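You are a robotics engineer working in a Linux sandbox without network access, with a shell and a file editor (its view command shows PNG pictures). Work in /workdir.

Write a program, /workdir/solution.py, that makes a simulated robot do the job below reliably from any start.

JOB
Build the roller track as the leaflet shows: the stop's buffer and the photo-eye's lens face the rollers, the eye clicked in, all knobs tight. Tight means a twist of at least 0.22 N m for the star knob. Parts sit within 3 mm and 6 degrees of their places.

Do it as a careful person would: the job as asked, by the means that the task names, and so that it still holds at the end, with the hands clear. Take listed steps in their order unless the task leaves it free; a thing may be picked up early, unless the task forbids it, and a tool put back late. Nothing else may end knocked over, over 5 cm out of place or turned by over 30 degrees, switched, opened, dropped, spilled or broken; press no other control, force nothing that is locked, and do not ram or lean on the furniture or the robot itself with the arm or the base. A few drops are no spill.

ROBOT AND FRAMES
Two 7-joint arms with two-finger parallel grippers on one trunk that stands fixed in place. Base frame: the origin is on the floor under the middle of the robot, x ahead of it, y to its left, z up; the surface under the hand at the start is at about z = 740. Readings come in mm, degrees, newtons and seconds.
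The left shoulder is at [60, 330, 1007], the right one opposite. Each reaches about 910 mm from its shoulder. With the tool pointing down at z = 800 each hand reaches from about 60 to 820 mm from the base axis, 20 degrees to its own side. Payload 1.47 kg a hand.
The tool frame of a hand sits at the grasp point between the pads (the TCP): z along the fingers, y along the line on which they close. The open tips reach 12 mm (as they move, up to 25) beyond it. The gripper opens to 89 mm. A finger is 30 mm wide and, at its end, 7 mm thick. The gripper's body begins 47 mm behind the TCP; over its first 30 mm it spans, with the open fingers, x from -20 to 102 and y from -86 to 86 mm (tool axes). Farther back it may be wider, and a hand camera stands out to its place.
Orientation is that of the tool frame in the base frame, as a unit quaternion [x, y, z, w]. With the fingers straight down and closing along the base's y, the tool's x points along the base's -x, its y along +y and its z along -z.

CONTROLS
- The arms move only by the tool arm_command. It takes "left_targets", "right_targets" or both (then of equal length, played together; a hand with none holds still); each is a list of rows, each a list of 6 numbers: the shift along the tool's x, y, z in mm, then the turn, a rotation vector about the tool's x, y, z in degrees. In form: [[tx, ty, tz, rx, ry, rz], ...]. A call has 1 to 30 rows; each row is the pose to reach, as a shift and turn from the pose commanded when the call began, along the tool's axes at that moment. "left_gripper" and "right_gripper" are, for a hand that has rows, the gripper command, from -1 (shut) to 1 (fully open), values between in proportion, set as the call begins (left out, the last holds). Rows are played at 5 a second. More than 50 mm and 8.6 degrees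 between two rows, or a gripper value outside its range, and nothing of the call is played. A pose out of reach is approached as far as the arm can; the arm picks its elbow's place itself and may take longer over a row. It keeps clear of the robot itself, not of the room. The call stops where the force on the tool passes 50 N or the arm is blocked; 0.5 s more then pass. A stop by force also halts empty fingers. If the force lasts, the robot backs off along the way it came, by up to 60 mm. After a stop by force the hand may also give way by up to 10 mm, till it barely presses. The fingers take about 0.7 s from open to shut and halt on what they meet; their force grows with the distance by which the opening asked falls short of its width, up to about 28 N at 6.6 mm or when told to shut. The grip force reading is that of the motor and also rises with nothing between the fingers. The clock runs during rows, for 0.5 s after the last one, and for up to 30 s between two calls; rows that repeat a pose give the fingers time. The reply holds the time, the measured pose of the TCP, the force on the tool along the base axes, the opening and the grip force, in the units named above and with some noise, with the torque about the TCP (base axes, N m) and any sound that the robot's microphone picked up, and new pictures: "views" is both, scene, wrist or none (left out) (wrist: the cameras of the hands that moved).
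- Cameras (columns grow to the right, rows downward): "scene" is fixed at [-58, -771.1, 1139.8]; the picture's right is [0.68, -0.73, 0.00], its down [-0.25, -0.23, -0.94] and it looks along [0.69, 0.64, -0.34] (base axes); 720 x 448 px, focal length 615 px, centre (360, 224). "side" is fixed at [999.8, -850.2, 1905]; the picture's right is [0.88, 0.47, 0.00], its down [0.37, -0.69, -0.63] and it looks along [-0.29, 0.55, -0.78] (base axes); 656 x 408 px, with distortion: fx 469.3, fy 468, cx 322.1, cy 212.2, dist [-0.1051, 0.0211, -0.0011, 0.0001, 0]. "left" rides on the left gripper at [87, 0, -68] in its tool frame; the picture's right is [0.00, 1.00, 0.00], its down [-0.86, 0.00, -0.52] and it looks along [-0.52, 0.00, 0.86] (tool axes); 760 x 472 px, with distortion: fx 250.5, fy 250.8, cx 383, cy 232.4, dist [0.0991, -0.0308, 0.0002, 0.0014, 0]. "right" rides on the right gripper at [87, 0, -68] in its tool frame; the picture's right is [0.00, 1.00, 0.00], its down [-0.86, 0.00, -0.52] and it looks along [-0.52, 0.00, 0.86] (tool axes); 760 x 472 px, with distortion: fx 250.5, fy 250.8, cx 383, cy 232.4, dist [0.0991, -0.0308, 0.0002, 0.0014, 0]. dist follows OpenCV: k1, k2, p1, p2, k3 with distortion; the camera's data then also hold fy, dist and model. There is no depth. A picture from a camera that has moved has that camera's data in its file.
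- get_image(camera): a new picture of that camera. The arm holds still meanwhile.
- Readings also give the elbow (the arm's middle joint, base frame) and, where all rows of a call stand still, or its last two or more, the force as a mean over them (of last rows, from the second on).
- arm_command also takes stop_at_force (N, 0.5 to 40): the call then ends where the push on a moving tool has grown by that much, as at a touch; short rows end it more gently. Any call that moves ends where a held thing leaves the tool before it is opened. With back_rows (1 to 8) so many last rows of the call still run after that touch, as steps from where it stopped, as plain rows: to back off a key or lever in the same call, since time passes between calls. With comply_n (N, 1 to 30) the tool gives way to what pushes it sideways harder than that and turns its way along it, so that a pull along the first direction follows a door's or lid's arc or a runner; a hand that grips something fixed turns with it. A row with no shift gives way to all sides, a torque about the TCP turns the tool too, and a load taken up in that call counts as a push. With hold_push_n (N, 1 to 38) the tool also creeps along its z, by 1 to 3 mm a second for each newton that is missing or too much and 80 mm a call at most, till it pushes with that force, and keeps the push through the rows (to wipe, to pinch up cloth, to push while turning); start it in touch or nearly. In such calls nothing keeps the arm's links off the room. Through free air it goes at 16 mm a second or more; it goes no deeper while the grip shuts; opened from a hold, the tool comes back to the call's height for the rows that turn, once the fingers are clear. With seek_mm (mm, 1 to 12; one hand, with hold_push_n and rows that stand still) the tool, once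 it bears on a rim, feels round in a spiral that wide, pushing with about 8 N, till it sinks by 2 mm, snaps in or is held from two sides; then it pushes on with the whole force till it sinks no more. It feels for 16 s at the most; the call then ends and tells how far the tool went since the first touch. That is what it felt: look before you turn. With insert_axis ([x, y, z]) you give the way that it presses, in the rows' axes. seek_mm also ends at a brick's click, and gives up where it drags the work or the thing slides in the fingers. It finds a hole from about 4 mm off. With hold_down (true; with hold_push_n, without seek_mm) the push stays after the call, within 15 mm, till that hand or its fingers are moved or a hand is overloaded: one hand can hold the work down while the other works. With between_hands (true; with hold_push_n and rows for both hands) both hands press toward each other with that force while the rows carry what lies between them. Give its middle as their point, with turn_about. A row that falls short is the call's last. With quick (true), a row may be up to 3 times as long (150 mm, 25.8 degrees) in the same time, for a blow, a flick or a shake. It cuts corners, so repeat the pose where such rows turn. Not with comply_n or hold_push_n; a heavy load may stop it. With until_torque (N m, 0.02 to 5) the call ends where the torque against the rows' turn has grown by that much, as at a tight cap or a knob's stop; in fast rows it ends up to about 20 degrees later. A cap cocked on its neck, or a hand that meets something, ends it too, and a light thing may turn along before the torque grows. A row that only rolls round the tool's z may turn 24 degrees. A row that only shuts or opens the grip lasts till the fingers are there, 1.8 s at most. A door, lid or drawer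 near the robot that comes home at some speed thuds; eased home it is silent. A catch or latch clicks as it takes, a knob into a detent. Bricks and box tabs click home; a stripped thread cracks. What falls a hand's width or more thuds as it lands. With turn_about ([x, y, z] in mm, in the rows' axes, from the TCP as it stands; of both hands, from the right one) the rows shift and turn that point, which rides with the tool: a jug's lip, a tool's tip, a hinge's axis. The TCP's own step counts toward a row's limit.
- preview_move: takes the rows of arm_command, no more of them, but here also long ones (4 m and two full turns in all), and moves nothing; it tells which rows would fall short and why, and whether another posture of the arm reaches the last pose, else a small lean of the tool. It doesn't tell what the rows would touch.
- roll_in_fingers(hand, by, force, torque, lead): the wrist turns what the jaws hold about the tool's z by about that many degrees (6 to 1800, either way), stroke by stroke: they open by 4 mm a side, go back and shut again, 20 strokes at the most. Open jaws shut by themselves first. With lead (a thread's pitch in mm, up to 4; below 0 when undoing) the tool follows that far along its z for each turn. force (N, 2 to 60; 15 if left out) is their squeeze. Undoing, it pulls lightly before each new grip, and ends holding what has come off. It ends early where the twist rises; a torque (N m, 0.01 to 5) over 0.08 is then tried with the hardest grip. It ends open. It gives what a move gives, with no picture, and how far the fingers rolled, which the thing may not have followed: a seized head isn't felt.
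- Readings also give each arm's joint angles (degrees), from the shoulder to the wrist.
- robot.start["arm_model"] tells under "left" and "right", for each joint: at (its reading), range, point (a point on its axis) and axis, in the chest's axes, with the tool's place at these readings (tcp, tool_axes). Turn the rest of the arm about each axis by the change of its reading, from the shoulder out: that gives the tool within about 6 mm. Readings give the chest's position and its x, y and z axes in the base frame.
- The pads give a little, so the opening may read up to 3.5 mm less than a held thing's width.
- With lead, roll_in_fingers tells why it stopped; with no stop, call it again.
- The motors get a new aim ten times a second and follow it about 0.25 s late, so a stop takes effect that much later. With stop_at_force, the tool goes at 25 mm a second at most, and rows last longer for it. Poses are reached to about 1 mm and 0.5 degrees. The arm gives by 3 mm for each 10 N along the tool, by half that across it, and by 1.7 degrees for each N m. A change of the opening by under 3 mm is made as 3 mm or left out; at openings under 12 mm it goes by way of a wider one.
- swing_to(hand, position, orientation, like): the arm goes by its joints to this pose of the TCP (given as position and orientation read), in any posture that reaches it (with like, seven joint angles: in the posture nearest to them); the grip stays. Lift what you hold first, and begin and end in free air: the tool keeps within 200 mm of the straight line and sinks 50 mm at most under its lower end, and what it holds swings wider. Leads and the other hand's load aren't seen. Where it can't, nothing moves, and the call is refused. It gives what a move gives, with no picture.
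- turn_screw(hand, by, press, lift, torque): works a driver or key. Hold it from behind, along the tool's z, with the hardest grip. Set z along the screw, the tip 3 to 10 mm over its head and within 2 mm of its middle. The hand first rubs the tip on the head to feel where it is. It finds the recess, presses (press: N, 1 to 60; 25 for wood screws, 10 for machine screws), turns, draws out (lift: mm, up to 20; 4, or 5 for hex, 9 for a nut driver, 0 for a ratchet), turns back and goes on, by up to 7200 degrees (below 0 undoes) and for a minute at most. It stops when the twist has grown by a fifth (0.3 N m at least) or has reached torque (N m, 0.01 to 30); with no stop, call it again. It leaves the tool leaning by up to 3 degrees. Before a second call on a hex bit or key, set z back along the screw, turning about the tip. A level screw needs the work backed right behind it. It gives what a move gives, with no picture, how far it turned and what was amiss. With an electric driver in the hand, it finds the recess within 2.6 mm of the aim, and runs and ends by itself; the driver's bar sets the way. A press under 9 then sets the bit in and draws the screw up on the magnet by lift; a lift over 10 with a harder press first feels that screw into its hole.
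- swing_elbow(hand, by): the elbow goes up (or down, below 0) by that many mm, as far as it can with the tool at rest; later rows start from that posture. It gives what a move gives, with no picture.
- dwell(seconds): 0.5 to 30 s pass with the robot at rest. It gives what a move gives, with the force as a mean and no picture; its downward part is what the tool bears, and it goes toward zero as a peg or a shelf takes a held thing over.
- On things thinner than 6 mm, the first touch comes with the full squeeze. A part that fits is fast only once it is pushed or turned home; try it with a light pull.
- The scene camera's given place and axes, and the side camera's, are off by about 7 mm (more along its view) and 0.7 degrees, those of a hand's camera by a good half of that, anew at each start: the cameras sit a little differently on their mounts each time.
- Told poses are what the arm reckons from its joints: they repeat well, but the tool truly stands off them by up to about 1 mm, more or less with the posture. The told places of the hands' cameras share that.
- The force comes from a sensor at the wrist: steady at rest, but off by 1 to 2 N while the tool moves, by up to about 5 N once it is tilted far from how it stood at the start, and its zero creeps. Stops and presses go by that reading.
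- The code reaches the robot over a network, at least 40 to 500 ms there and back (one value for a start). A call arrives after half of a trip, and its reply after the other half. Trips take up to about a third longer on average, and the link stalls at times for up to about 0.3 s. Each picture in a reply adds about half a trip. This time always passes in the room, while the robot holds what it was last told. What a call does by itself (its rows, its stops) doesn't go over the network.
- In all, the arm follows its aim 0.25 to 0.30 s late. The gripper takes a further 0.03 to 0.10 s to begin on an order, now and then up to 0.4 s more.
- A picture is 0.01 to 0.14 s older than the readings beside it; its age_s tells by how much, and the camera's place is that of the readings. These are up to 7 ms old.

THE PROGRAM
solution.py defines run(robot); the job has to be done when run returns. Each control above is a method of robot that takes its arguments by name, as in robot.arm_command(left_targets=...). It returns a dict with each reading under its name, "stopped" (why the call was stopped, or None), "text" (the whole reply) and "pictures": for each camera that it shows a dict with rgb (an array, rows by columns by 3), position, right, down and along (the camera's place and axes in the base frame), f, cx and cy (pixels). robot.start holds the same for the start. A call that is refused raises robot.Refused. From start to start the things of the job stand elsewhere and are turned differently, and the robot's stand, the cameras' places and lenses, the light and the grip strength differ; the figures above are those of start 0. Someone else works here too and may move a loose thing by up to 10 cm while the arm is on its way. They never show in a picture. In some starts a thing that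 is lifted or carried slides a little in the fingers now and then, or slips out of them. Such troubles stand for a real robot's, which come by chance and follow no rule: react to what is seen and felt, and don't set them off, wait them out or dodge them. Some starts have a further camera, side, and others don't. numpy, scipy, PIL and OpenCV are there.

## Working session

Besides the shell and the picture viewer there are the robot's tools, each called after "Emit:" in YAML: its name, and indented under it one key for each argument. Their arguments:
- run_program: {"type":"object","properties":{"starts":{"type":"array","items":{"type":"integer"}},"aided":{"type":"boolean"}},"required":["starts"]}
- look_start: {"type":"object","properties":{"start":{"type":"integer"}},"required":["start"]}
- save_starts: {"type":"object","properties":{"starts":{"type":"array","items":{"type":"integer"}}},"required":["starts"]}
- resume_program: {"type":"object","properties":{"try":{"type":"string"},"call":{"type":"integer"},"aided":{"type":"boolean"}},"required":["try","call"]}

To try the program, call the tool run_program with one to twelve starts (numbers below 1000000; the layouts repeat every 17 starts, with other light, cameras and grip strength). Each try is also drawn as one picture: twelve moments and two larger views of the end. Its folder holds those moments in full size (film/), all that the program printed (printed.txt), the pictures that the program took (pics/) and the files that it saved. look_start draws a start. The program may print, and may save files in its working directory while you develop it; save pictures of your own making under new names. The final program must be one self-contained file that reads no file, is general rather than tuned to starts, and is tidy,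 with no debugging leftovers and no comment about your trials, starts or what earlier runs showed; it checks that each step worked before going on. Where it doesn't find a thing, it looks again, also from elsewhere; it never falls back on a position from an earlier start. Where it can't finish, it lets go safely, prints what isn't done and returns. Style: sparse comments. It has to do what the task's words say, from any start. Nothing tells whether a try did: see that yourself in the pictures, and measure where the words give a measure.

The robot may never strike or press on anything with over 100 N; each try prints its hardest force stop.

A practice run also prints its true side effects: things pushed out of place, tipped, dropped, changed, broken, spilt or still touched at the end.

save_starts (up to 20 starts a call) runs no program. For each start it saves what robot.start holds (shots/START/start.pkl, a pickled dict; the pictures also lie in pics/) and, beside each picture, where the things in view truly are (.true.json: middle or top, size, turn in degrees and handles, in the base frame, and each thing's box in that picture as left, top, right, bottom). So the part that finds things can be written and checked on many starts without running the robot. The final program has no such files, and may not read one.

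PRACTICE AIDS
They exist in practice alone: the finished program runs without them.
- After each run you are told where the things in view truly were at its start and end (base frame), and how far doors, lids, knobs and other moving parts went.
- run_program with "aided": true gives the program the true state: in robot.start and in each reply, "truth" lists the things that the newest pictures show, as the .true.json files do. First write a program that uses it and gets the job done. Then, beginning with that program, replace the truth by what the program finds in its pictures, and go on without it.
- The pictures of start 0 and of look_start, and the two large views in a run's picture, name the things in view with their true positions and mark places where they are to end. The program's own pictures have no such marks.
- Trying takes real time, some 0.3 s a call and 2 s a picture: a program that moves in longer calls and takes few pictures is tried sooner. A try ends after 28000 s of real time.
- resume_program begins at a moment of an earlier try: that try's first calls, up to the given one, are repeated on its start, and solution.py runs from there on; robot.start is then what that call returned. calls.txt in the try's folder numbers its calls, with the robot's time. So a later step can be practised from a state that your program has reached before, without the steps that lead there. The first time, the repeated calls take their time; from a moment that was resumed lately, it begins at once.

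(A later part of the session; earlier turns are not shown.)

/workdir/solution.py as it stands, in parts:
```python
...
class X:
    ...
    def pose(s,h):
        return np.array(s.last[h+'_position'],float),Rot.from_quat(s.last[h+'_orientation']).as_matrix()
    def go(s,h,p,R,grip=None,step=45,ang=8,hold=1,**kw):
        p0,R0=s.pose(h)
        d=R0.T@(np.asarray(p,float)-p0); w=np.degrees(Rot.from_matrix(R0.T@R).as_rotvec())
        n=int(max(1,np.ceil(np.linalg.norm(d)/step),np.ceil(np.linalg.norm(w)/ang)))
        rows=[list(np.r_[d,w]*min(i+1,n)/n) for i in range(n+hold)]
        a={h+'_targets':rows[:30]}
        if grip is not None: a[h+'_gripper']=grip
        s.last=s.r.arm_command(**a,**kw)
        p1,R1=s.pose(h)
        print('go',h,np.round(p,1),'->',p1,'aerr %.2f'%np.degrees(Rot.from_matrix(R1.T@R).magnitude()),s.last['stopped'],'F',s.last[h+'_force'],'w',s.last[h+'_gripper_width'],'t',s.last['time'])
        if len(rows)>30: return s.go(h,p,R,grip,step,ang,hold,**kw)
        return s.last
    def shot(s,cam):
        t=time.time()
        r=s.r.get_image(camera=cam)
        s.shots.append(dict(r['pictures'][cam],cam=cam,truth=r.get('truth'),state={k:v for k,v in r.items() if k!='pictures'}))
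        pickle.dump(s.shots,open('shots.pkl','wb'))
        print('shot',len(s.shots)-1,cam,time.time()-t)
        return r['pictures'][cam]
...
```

View /workdir/v/a.png

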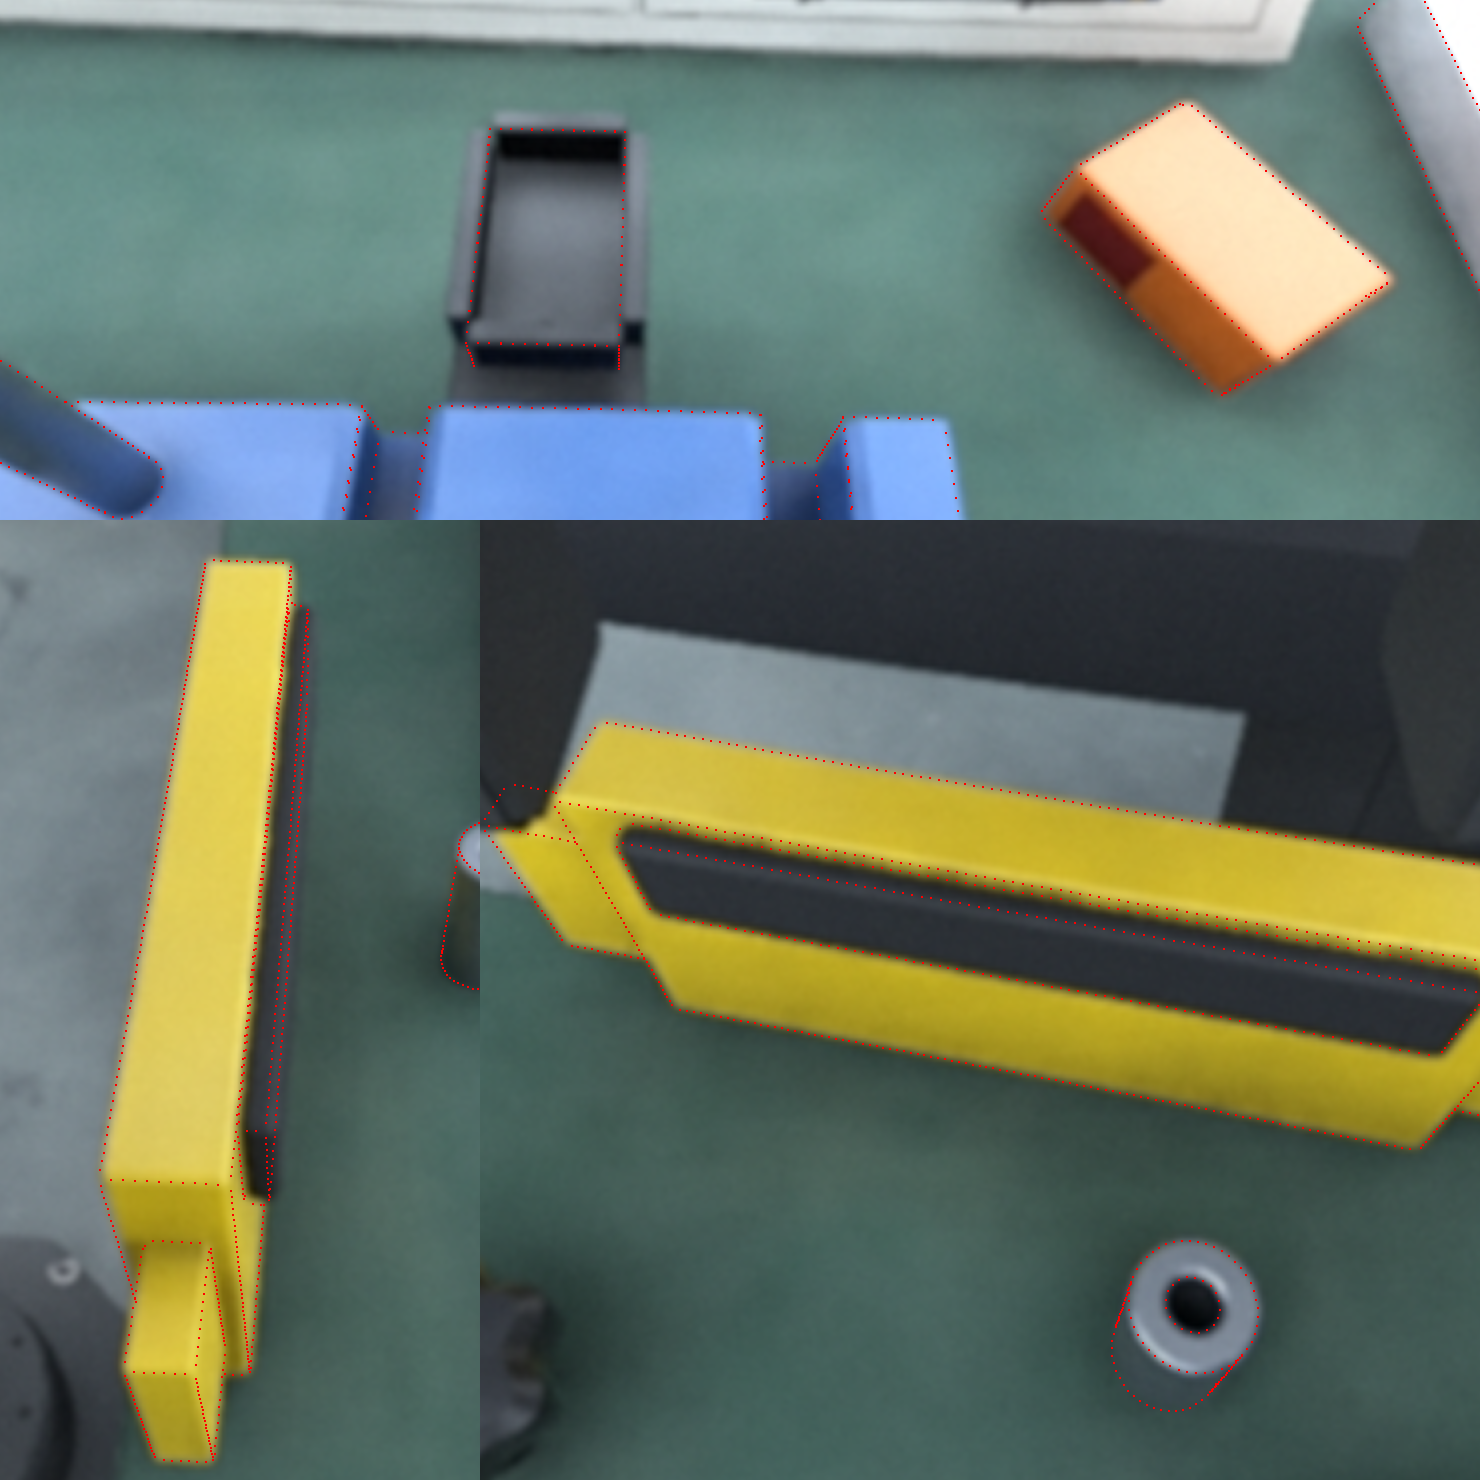

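```bash
cd /workdir/dev; cat > xlib.py <<'E'
import numpy as np, cv2, pickle, time
from scipy.spatial.transform import Rotation as Rot
DOWN=np.diag([-1.,1.,-1.])
np.set_printoptions(precision=2,suppress=True,linewidth=200)
def rot(axis,deg):
    a=np.asarray(axis,float); return Rot.from_rotvec(a/np.linalg.norm(a)*np.radians(deg)).as_matrix()
def rz(d): return rot([0,0,1],d)
def ry(d): return rot([0,1,0],d)
def rx(d): return rot([1,0,0],d)
class X:
    def __init__(s,robot):
        s.r=robot; s.last=robot.start; s.shots=[]; s.cmd={h:s.pose(h) for h in('left','right')}
    def pose(s,h):
        return np.array(s.last[h+'_position'],float),Rot.from_quat(s.last[h+'_orientation']).as_matrix()
    def rep(s,h,tag=''):
        p1,R1=s.pose(h); p,R=s.cmd[h]; L=s.last
        ex={k:v for k,v in L.items() if not k.startswith(('left','right','chest')) and k not in('text','pictures','truth','time','stopped')}
        print(tag,h[0],p,'err',p1-p,np.degrees(Rot.from_matrix(R1@R.T).as_rotvec()),'F',L[h+'_force'],'T',L[h+'_wrist_torque'],'w',L[h+'_gripper_width'],L[h+'_grip_force'],'t',L['time'],L['stopped'] or '',ex or '')
    def sync(s,h):
        p,R=s.pose(h); f=R.T@np.array(s.last[h+'_force']); s.cmd[h]=(p-R@(f*[.15,.15,.3]),R)
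    def go(s,h,p,R=None,grip=None,step=45,ang=8,hold=1,**kw):
        p0,R0=s.cmd[h]; R=R0 if R is None else R; p=np.asarray(p,float)
        d=R0.T@(p-p0); w=np.degrees(Rot.from_matrix(R0.T@R).as_rotvec())
        n=int(max(1,np.ceil(np.linalg.norm(d)/step),np.ceil(np.linalg.norm(w)/ang)))
        rows=[list(np.r_[d,w]*min(i+1,n)/n) for i in range(n+hold)][:30]
        a={h+'_targets':rows}
        if grip is not None: a[h+'_gripper']=float(np.clip(grip/44.35-1,-1,1))
        s.last=s.r.arm_command(**a,**kw)
        s.cmd[h]=(p,R); s.rep(h,'go')
        if s.last['stopped']:
            p1=s.pose(h)[0]; e=(p-p0)/max(np.linalg.norm(p-p0),1e-6); s.cmd[h]=(p0+e*((p1-p0)@e),R)
        elif 'hold_push_n' in kw or np.linalg.norm(s.pose(h)[0]-p)>8: s.sync(h)
        return s.last
    def by(s,h,d,**kw): return s.go(h,s.cmd[h][0]+d,**kw)
    def shot(s,cam):
        r=s.r.get_image(camera=cam)
        s.shots.append(dict(r['pictures'][cam],cam=cam,truth=r.get('truth'),w=s.last.get(cam+'_gripper_width'),tool=s.pose(cam) if cam in s.cmd else None))
        pickle.dump(s.shots,open('shots.pkl','wb'))
        print('shot',len(s.shots)-1,cam)
        return r['pictures'][cam]
E
cat > e3.py <<'E'
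def run(robot):
    x=X(robot); h='right'
    F=np.array([539.56,75.91,740]); RF=rz(-90.73)
    x.go('left',[400,420,1050],DOWN)
    x.go(h,[508.2,-151.7,850],DOWN,grip=50)
    for i in range(4): x.by(h,[0,0,0])
    for i in range(4): x.by(h,[0.3,0,0])
    for i in range(4): x.by(h,[0,-0.3,0])
    for i in range(2): x.last=robot.dwell(seconds=.5); x.rep(h,'dwell')
    for s,u in (([508.2,-151.7],70),([396.2,-113.9],-110)):
        R=DOWN if u>0 else rz(-180)@DOWN
        if u<0: x.go(h,s+[900],rz(-90)@DOWN)
        x.go(h,s+[850],R,grip=50); x.go(h,s+[779]); x.by(h,[0,0,0],grip=0,hold=3); x.go(h,s+[920])
        p=F+RF@[u,-90,0]
        if u<0: x.go(h,[420,0,925],rz(-90)@DOWN)
        x.go(h,p+[0,0,125+39+12],DOWN); x.shot(h)
        x.go(h,p+[0,0,125+39-10],stop_at_force=6)
        x.go(h,p+[0,0,55+39],stop_at_force=8)
        x.by(h,[0,0,0],grip=30,hold=2); x.go(h,p+[0,0,190])
    x.go(h,[616.3,-233.7,900],rz(-.45)@DOWN,grip=50)
    x.go(h,[616.3,-233.7,768]); x.by(h,[0,0,0],grip=0,hold=3); x.by(h,[0,0,150]); x.shot(h)
    p=F+RF@[-20,-90,0]
    x.go(h,p+[0,0,125+28+12],rz(-90.73)@DOWN); x.shot(h)
    x.go(h,p+[0,0,125+28-6],stop_at_force=6);x.shot(h)
    x.go(h,p+[0,0,88+28],stop_at_force=10)
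    x.by(h,[0,0,0],grip=45,hold=2); x.go(h,p+[0,0,200])
    x.go(h,[560.7,-135.5,900],rz(-30)@DOWN,grip=60); x.shot(h)
    x.go(h,[560.7,-135.5,776]); x.by(h,[0,0,0],grip=0,hold=3); x.by(h,[0,0,150])
    p=F+RF@[70,-90,0]
    x.go(h,p+[0,0,125+36+12]); x.shot(h)
    x.go(h,p+[0,0,125+36-10],stop_at_force=5); x.shot(h)
    for k in range(6):
        x.last=robot.roll_in_fingers(hand=h,by=360,lead=1.25,torque=0.3); x.rep(h,'roll'); x.sync(h)
        if k==0: print(x.last['text'])
    x.shot(h); x.shot('scene')
E
cat xlib.py e3.py > ../solution.py
```

```text
(no output)
```

Emit:
run_program:
  starts: [0]

```text
start 0: the program ran to its end; ended at 264 s after 67 calls; force stops 0; side effects: none; picture: runs/004_start0/film.png
truly, at the start (base frame, mm): track frame middle [562.0, 77.0, 802.0], turned -91.0 degrees; steel roller middle [599.0, 388.0, 770.0], turned 8.0 degrees; rubber roller middle [799.0, 453.0, 759.0], turned -150.0 degrees; steel roller middle [480.0, 372.0, 770.0], turned 8.0 degrees; steel roller middle [658.0, 396.0, 770.0], turned 8.0 degrees; steel roller middle [539.0, 380.0, 770.0], turned 8.0 degrees; end stop middle [340.0, -146.0, 773.0], turned 178.0 degrees; guide rail middle [570.0, -495.0, 749.0], turned -3.0 degrees; spacer middle [508.0, -150.0, 756.0], turned -97.0 degrees; spacer middle [396.0, -112.0, 756.0], turned -71.0 degrees; guide rail middle [617.0, -232.0, 749.0], turned 180.0 degrees; spacer middle [589.0, -436.0, 756.0], turned 98.0 degrees; spacer middle [655.0, -326.0, 756.0], turned 77.0 degrees; photo-eye middle [689.0, -164.0, 750.0], turned -47.0 degrees; star knob middle [561.0, -134.0, 755.0], turned 72.0 degrees; star knob middle [597.0, -304.0, 755.0], turned 97.0 degrees
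truly, at the end (base frame, mm): track frame middle [562.0, 77.0, 802.0], turned -91.0 degrees; steel roller middle [599.0, 388.0, 770.0], turned 8.0 degrees; rubber roller middle [799.0, 453.0, 759.0], turned -150.0 degrees; steel roller middle [480.0, 372.0, 770.0], turned 8.0 degrees; steel roller middle [658.0, 396.0, 770.0], turned 8.0 degrees; steel roller middle [539.0, 380.0, 770.0], turned 8.0 degrees; end stop middle [340.0, -146.0, 773.0], turned 178.0 degrees; guide rail middle [570.0, -495.0, 749.0], turned -3.0 degrees; spacer middle [448.0, 8.0, 818.0], turned -98.0 degrees; spacer middle [478.0, 243.0, 750.0], turned 165.0 degrees; guide rail middle [449.0, 98.0, 843.0], turned 89.0 degrees; spacer middle [589.0, -436.0, 756.0], turned 98.0 degrees; spacer middle [655.0, -326.0, 756.0], turned 77.0 degrees; photo-eye middle [689.0, -164.0, 750.0], turned -47.0 degrees; star knob middle [448.0, 8.0, 867.0], turned 73.0 degrees; star knob middle [597.0, -304.0, 755.0], turned 97.0 degrees
448.68   7.06 913.  ] err [0.62 0.24 1.4 ] [-0.2  -0.3   0.09] F [0.0, -0.2, -0.3] T [0.03, 0.0, 0.0] w 37.1 28.1 t 93.8  
shot 6 right
go r [448.68   7.06 891.  ] err [ 1.22 -0.66  5.9 ] [-0.17 -0.19  0.09] F [0.4, 0.1, 0.3] T [-0.01, 0.01, -0.01] w 37.1 28.4 t 96.0 stopped in row 2 (right hand): the force on the tool changed by as much as was asked; the commanded pose now lies on the row's line, as far along as the tool got {'stopped in row 2 (right hand)': "the force on the tool changed by as much as was asked; the commanded pose now lies on the row's line, as far along as the tool got"}
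shot 7 right
roll r [448.68   7.06 896.9 ] err [-0.38  0.34 -1.2 ] [   0.6    -0.53 -179.91] F [-0.1, -0.1, 0.0] T [0.01, -0.01, 0.0] w 54.7 0.1 t 116.2  {'fingers rolled': 360.0, 'strokes': 3}
time: 116.2
left_position: [400.3, 420.1, 1049.8]
left_orientation: [-0.001, 1.0, 0.0, 0.0]
left_force: [0.1, -0.3, -0.2]
left_mean force: [0.05, -0.45, -0.25]
left_wrist_torque: [0.05, 0.02, 0.0]
left_gripper_width: 88.7
left_grip_force: 0.2
left_joint angles: [34.7, -33.4, -37.9, 126.4, -20.0, 81.7, -175.2]
left_elbow: [-26.1, 428.8, 1274.2]
right_position: [448.3, 7.4, 895.7]
right_orientation: [0.966, -0.258, 0.004, 0.002]
right_force: [-0.1, -0.1, 0.0]
right_mean force: [0.0, -0.1, 0.01]
right_wrist_torque: [0.01, -0.01, 0.0]
right_gripper_width: 54.7
right_grip_force: 0.1
right_joint angles: [44.8, 12.8, -3.8, 113.3, 0.5, 53.9, 70.7]
right_elbow: [145.1, -251.1, 1280.9]
chest position: [-0.1, 0.0, 1007.0]
chest axes: [[1.0, 0.0, 0.0], [0.0, 1.0, 0.0], [0.0, 0.0, 1.0]]
fingers rolled: 360.0
strokes: 3
roll r [448.32   7.41 895.7 ] err [ 0.38 -0.01 -1.4 ] [-0.94  0.49 -0.12] F [0.0, -0.1, -0.1] T [0.01, 0.0, 0.0] w 54.7 0.1 t 145.2  {'fingers rolled': 360.0, 'strokes': 4}
roll r [448.7    7.42 894.33] err [-0.3   0.28 -1.03] [ 0.05 -0.25  0.  ] F [0.1, 0.2, -0.1] T [-0.04, 0.02, 0.0] w 54.7 0.0 t 174.9  {'fingers rolled': 360.0, 'strokes': 3}
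roll r [448.38   7.67 893.33] err [ 0.12  0.13 -0.83] [0. 0. 0.] F [-0.2, 0.1, 0.2] T [-0.03, -0.02, 0.0] w 54.7 0.1 t 204.7  {'fingers rolled': 360.0, 'strokes': 3}
roll r [448.53   7.78 892.44] err [-0.53  0.52 -1.14] [-1.05  0.52 -0.26] F [-0.1, 0.4, 0.0] T [-0.07, 0.0, 0.01] w 55.1 0.1 t 233.3  {'fingers rolled': 360.0, 'strokes': 3}
roll r [448.01   8.24 891.3 ] err [ 0.59 -1.84 -1.5 ] [ 0.11 -0.02  0.47] F [-0.2, 0.3, -0.3] T [-0.05, -0.02, 0.01] w 55.1 0.0 t 262.9  {'fingers rolled': 360.0, 'strokes': 3}
shot 8 right
shot 9 scene
```

```bash
cd /workdir; cut -c1-600 runs/004_start0/printed.txt | grep -v '^shot' | head -62
```

```text
go l [ 400.  420. 1050.] err [ 0.   0.4 -0.1] [-0.11  0.    0.11] F [0.3, -0.6, -0.2] T [0.09, 0.04, -0.01] w 88.7 0.0 t 2.1  
go r [ 508.2 -151.7  850. ] err [0.2 0.4 0.4] [-0.23  0.11  0.  ] F [0.0, 0.0, -0.1] T [0.0, -0.01, 0.0] w 50.0 0.0 t 4.3  
go r [ 508.2 -151.7  850. ] err [0.  0.3 0.5] [-0.23  0.    0.  ] F [-0.2, 0.0, -0.1] T [-0.01, -0.03, 0.0] w 50.0 0.1 t 5.5  
go r [ 508.2 -151.7  850. ] err [0.  0.3 0.5] [-0.23  0.    0.  ] F [-0.3, 0.0, -0.1] T [-0.01, -0.06, 0.0] w 50.0 0.1 t 6.7  
go r [ 508.2 -151.7  850. ] err [0.  0.3 0.5] [-0.23  0.    0.  ] F [-0.1, 0.1, 0.0] T [-0.01, -0.03, 0.0] w 50.0 0.1 t 7.9  
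go r [ 508.2 -151.7  850. ] err [0.  0.3 0.5] [-0.23  0.    0.  ] F [-0.1, 0.1, -0.2] T [-0.02, -0.01, 0.0] w 50.0 0.0 t 9.1  
go r [ 508.5 -151.7  850. ] err [-0.3  0.3  0.4] [-0.23  0.    0.  ] F [0.0, 0.3, 0.0] T [-0.04, -0.01, 0.0] w 50.0 0.1 t 10.3  
go r [ 508.8 -151.7  850. ] err [-0.3 -0.3  0.3] [-0.23  0.    0.  ] F [-0.2, 0.3, -0.1] T [-0.04, -0.03, 0.0] w 50.0 0.0 t 11.5  
go r [ 509.1 -151.7  850. ] err [0.4 0.2 0.2] [-0.23  0.    0.  ] F [-0.1, 0.1, 0.2] T [-0.01, -0.02, 0.0] w 50.0 0.1 t 12.7  
go r [ 509.4 -151.7  850. ] err [0.1 0.1 0.1] [-0.23  0.    0.  ] F [-0.1, 0.0, 0.1] T [0.0, -0.02, 0.0] w 50.0 0.1 t 13.9  
go r [ 509.4 -152.   850. ] err [0.1 0.4 0.1] [-0.23  0.    0.  ] F [-0.2, 0.0, 0.2] T [-0.01, -0.03, 0.0] w 50.0 0.1 t 15.1  
go r [ 509.4 -152.3  850. ] err [0.1 0.7 0.1] [-0.23  0.    0.  ] F [-0.4, 0.1, 0.1] T [-0.02, -0.05, 0.0] w 50.0 0.1 t 16.2  
go r [ 509.4 -152.6  850. ] err [-0.  -0.5  0.2] [-0.23  0.    0.  ] F [-0.2, 0.3, 0.1] T [-0.04, -0.03, 0.01] w 50.0 0.0 t 17.4  
go r [ 509.4 -152.9  850. ] err [-0.  -0.2  0.2] [-0.23  0.    0.  ] F [-0.2, 0.2, 0.1] T [-0.04, -0.03, 0.0] w 50.0 0.0 t 18.6  
dwell r [ 509.4 -152.9  850. ] err [-0.  -0.2  0.2] [-0.23  0.    0.  ] F [-0.1, 0.2, 0.0] T [-0.02, -0.01, 0.0] w 50.0 0.1 t 19.8  
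dwell r [ 509.4 -152.9  850. ] err [-0.  -0.2  0.2] [-0.23  0.    0.  ] F [-0.2, 0.3, 0.0] T [-0.04, -0.03, 0.0] w 50.0 0.0 t 21.1  
go r [ 508.2 -151.7  850. ] err [ 0.2 -0.3  0.3] [-0.23  0.    0.  ] F [-0.1, 0.1, 0.1] T [-0.02, -0.02, 0.0] w 50.0 0.0 t 22.3  
go r [ 508.2 -151.7  779. ] err [-0.3 -0.1  0.7] [-0.23  0.    0.  ] F [0.0, 0.1, 0.1] T [-0.02, -0.01, 0.0] w 50.0 0.0 t 23.7  
go r [ 508.2 -151.7  779. ] err [-0.3  0.   0.7] [-0.23  0.    0.  ] F [-0.1, 0.1, 0.1] T [-0.01, -0.02, 0.0] w 19.7 27.6 t 25.7  
go r [ 508.2 -151.7  920. ] err [-0.3 -0.5 -0.4] [-0.23  0.11 -0.11] F [-0.2, 0.1, 0.0] T [-0.01, -0.03, 0.0] w 19.7 27.5 t 27.5  
go r [448.68   7.06 916.  ] err [-0.18  0.34  0.2 ] [0.34 0.   0.11] F [-0.2, 0.0, -0.4] T [0.0, -0.03, 0.0] w 19.7 27.6 t 29.2  
go r [448.68   7.06 894.  ] err [ 0.02 -0.26  0.  ] [0.23 0.   0.11] F [-0.3, 0.2, -0.2] T [-0.04, -0.04, 0.0] w 19.7 27.6 t 31.5  
go r [448.68   7.06 834.  ] err [0.42 0.14 7.3 ] [0.23 0.   0.11] F [-0.2, -0.2, 0.7] T [-0.02, 0.0, 0.01] w 19.7 28.1 t 34.8 stopped in row 3 (right hand): the force on the tool changed by as much as was asked; the commanded pose now lies on the row's line, as far along as the tool got {'stopped in row 3 (right hand)': "the force on the tool changed by as much as was asked; the commanded pose now lies on the row's line, as far along as the tool got"}
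go r [448.68   7.06 841.3 ] err [0.42 0.14 0.  ] [0.23 0.   0.11] F [-0.1, 0.0, -0.2] T [0.0, -0.01, 0.01] w 29.6 0.0 t 36.4  
go r [448.68   7.06 930.  ] err [ 0.72 -0.46  0.4 ] [ 0.34 -0.11  0.  ] F [-0.2, 0.0, 0.0] T [0.0, -0.02, 0.0] w 29.6 0.1 t 37.8  
go r [ 396.2 -113.9  900. ] err [ 0.7  0.2 -0.9] [ 0.08 -0.24  0.16] F [-0.1, 0.1, 0.0] T [-0.02, -0.02, 0.0] w 29.6 0.1 t 41.1  
go r [ 396.2 -113.9  850. ] err [ 0.5 -0.4 -0.4] [0.11 0.11 0.23] F [0.0, 0.0, 0.1] T [0.0, -0.01, 0.0] w 49.6 0.0 t 44.5  
go r [ 396.2 -113.9  779. ] err [ 1.1  0.2 -0.7] [0.11 0.11 0.34] F [0.1, 0.2, 0.1] T [-0.04, 0.02, 0.01] w 49.6 0.1 t 45.9  
go r [ 396.2 -113.9  779. ] err [ 0.9  0.2 -0.8] [ 0.11  0.11 -0.11] F [-0.2, 0.1, -0.1] T [-0.01, -0.03, 0.0] w 19.7 28.2 t 47.9  
go r [ 396.2 -113.9  920. ] err [ 0.8 -0.8 -0.5] [ 0.11  0.11 -0.11] F [0.2, 0.0, -0.3] T [-0.01, 0.02, 0.0] w 19.7 27.8 t 49.7  
go r [420.   0. 925.] err [ 0.3 -0.1  0.4] [ 0.24 -0.08 -0.  ] F [0.1, 0.1, -0.2] T [-0.02, 0.02, 0.0] w 19.7 27.9 t 53.1  
go r [450.97 187.05 916.  ] err [ 0.33 -0.45  0.5 ] [0.34 0.   0.23] F [0.2, -0.1, -0.1] T [0.01, 0.03, 0.0] w 19.7 27.8 t 56.5  
go r [450.97 187.05 894.  ] err [0.43 0.65 9.  ] [0.34 0.   0.11] F [-0.1, -0.1, 0.6] T [0.0, 0.0, 0.0] w 19.7 28.2 t 58.7 stopped in row 2 (right hand): the force on the tool changed by as much as was asked; the commanded pose now lies on the row's line, as far along as the tool got {'stopped in row 2 (right hand)': "the force on the tool changed by as much as was asked; the commanded pose now lies on the row's line, as far along as the tool got"}
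go r [450.97 187.05 834.  ] err [ 0.43  0.65 68.8 ] [ 0.46 -0.23  0.11] F [-0.1, 0.1, 0.1] T [-0.02, -0.01, 0.0] w 19.7 28.1 t 60.1 stopped in row 1 (right hand): the force on the tool changed by as much as was asked; the commanded pose now lies on the row's line, as far along as the tool got {'stopped in row 1 (right hand)': "the force on the tool changed by as much as was asked; the commanded pose now lies on the row's line, as far along as the tool got"}
go r [450.97 187.05 902.8 ] err [0.43 0.75 0.  ] [ 0.46 -0.23  0.11] F [-0.2, 0.0, 0.2] T [0.0, -0.03, 0.0] w 29.6 0.0 t 61.7  
go r [450.97 187.05 930.  ] err [-0.07 -0.05 -0.1 ] [ 0.46 -0.23  0.11] F [-0.1, 0.0, -0.1] T [0.0, -0.01, 0.0] w 29.6 0.0 t 62.9  
go r [ 616.3 -233.7  900. ] err [ 1.9  0.4 -2.5] [ 0.57 -0.12  0.22] F [0.0, 0.1, 0.0] T [-0.01, 0.0, 0.0] w 50.3 0.1 t 66.2  
go r [ 616.3 -233.7  768. ] err [ 1.2  1.7 -2.9] [ 0.57 -0.    0.22] F [0.0, 0.0, 0.2] T [0.0, 0.01, 0.0] w 50.3 0.1 t 67.8  
go r [ 616.3 -233.7  768. ] err [ 1.3  1.8 -2.5] [ 0.57 -0.23  0.22] F [0.3, 0.0, 0.3] T [-0.02, -0.2, 0.01] w 25.8 27.3 t 69.9  
go r [ 616.3 -233.7  918. ] err [ 1.   0.4 -3. ] [ 0.57 -0.    0.22] F [0.0, -0.1, -1.0] T [0.01, 0.01, 0.0] w 25.8 28.3 t 71.6  
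go r [449.82  97.06 905.  ] err [ 0.08  0.44 -0.6 ] [ 0.32 -0.16  0.41] F [0.0, -0.1, -1.0] T [0.01, 0.02, 0.0] w 25.8 28.0 t 75.4  
go r [449.82  97.06 887.  ] err [0.48 0.04 1.6 ] [-0.08 -0.24  0.24] F [-0.2, -0.4, -1.1] T [0.02, 0.0, 0.0] w 25.8 27.3 t 77.6 stopped in row 2 (right hand): the force on the tool changed by as much as was asked; the commanded pose now lies on the row's line, as far along as the tool got {'stopped in row 2 (right hand)': "the force on the tool changed by as much as was asked; the commanded pose now lies on the row's line, as far along as the tool got"}
go r [449.82  97.06 856.  ] err [0.58 0.34 2.4 ] [-0.49 -0.32  0.08] F [-0.2, -0.1, 2.5] T [-0.25, 0.02, -0.02] w 25.8 28.0 t 80.3  
go r [449.82  97.06 856.  ] err [0.48 0.14 1.2 ] [-0.08 -0.24  0.24] F [-0.1, 0.0, 0.1] T [-0.01, -0.01, 0.0] w 45.2 0.0 t 81.9  
go r [449.82  97.06 940.  ] err [0.28 0.34 1.2 ] [-0.16 -0.32  0.24] F [-0.2, -0.3, 0.0] T [0.03, -0.02, 0.0] w 45.2 0.0 t 83.3  
go r [ 560.7 -135.5  900. ] err [1.9 0.3 1.8] [-0.2  -0.3   0.09] F [0.1, -0.2, 0.1] T [0.03, 0.01, 0.0] w 60.5 0.0 t 86.0  
go r [ 560.7 -135.5  776. ] err [2.1 0.1 1.6] [-0.2  -0.3   0.09] F [-0.1, -0.3, 0.2] T [0.05, -0.01, 0.0] w 60.5 0.1 t 88.0  
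go r [ 560.7 -135.5  776. ] err [2.  0.1 1.7] [-0.2  -0.3   0.09] F [0.0, -0.2, 0.0] T [0.02, 0.0, 0.0] w 37.1 27.7 t 90.0  
go r [ 560.7 -135.5  926. ] err [1.2 1.1 2.5] [-0.2  -0.3   0.09] F [0.3, -0.3, -0.2] T [0.05, 0.04, 0.0] w 37.1 28.1 t 91.8  
go r [448.68   7.06 913.  ] err [0.62 0.24 1.4 ] [-0.2  -0.3   0.09] F [0.0, -0.2, -0.3] T [0.03, 0.0, 0.0] w 37.1 28.1 t 93.8  
go r [448.68   7.06 891.  ] err [ 1.22 -0.66  5.9 ] [-0.17 -0.19  0.09] F [0.4, 0.1, 0.3] T [-0.01, 0.01, -0.01] w 37.1 28.4 t 96.0 stopped in row 2 (right hand): the force on the tool changed by as much as was asked; the commanded pose now lies on the row's line, as far along as the tool got {'stopped in row 2 (right hand)': "the force on the tool changed by as much as was asked; the commanded pose now lies on the row's line, as far along as the tool got"}
roll r [448.68   7.06 896.9 ] err [-0.38  0.34 -1.2 ] [   0.6    -0.53 -179.91] F [-0.1, -0.1, 0.0] T [0.01, -0.01, 0.0] w 54.7 0.1 t 116.2  {'fingers rolled': 360.0, 'strokes': 3}
time: 116.2
left_position: [400.3, 420.1, 1049.8]
left_orientation: [-0.001, 1.0, 0.0, 0.0]
left_force: [0.1, -0.3, -0.2]
left_mean force: [0.05, -0.45, -0.25]
left_wrist_torque: [0.05, 0.02, 0.0]
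left_gripper_width: 88.7
left_grip_force: 0.2
left_joint angles: [34.7, -33.4, -37.9, 126.4, -20.0, 81.7, -175.2]
left_elbow: [-26.1, 428.8, 1274.2]
```

```bash
cd /workdir/dev; cat > e4.py <<'E'
def run(robot):
    x=X(robot)
    fr=[t for t in robot.start['truth'] if t['name']=='track frame'][0]
    cx,cy=fr['centre'][0]-23,fr['centre'][1]
    yaw={'left':0,'right':0}
    def both(**g):
        a={};n=1
        for h,(p,y) in g.items():
            n=max(n,int(np.linalg.norm(p-x.cmd[h][0])/45)+1,int(abs(y-yaw[h])/8)+1)
        for h,(p,y) in g.items():
            p0,R0=x.cmd[h]; d=R0.T@(p-p0)
            a[h+'_targets']=[list(np.r_[d,0,0,-(y-yaw[h])]*min(i+1,n)/n) for i in range(n+1)]
            x.cmd[h]=(np.array(p,float),rz(y)@DOWN); yaw[h]=y
        x.last=robot.arm_command(**a)
        for h in g: x.rep(h); print(x.last[h+'_joint angles'])
    def look(**g):
        both(**g)
        for h in g: x.shot(h)
    look(left=([430,280,985],15),right=([430,-280,985],-15))
    look(left=([660,400,985],30),right=([660,-380,985],-25))
    look(left=([590,480,985],90),right=([590,-480,985],-90))
    for h,s in(('right',-1),('left',1)):
        look(**{h:([min(cx,600),cy+s*130,950],s*90)})
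        look(**{h:([min(cx-30,590),cy+s*60,950],s*180)})
        look(**{h:([cx-60,cy+s*60,950],0)})
        both(**{h:([430,s*420,985],s*40)})
    pickle.dump(robot.start,open('start.pkl','wb'))
E
cat xlib.py e4.py > ../solution.py
```

```text
(no output)
```

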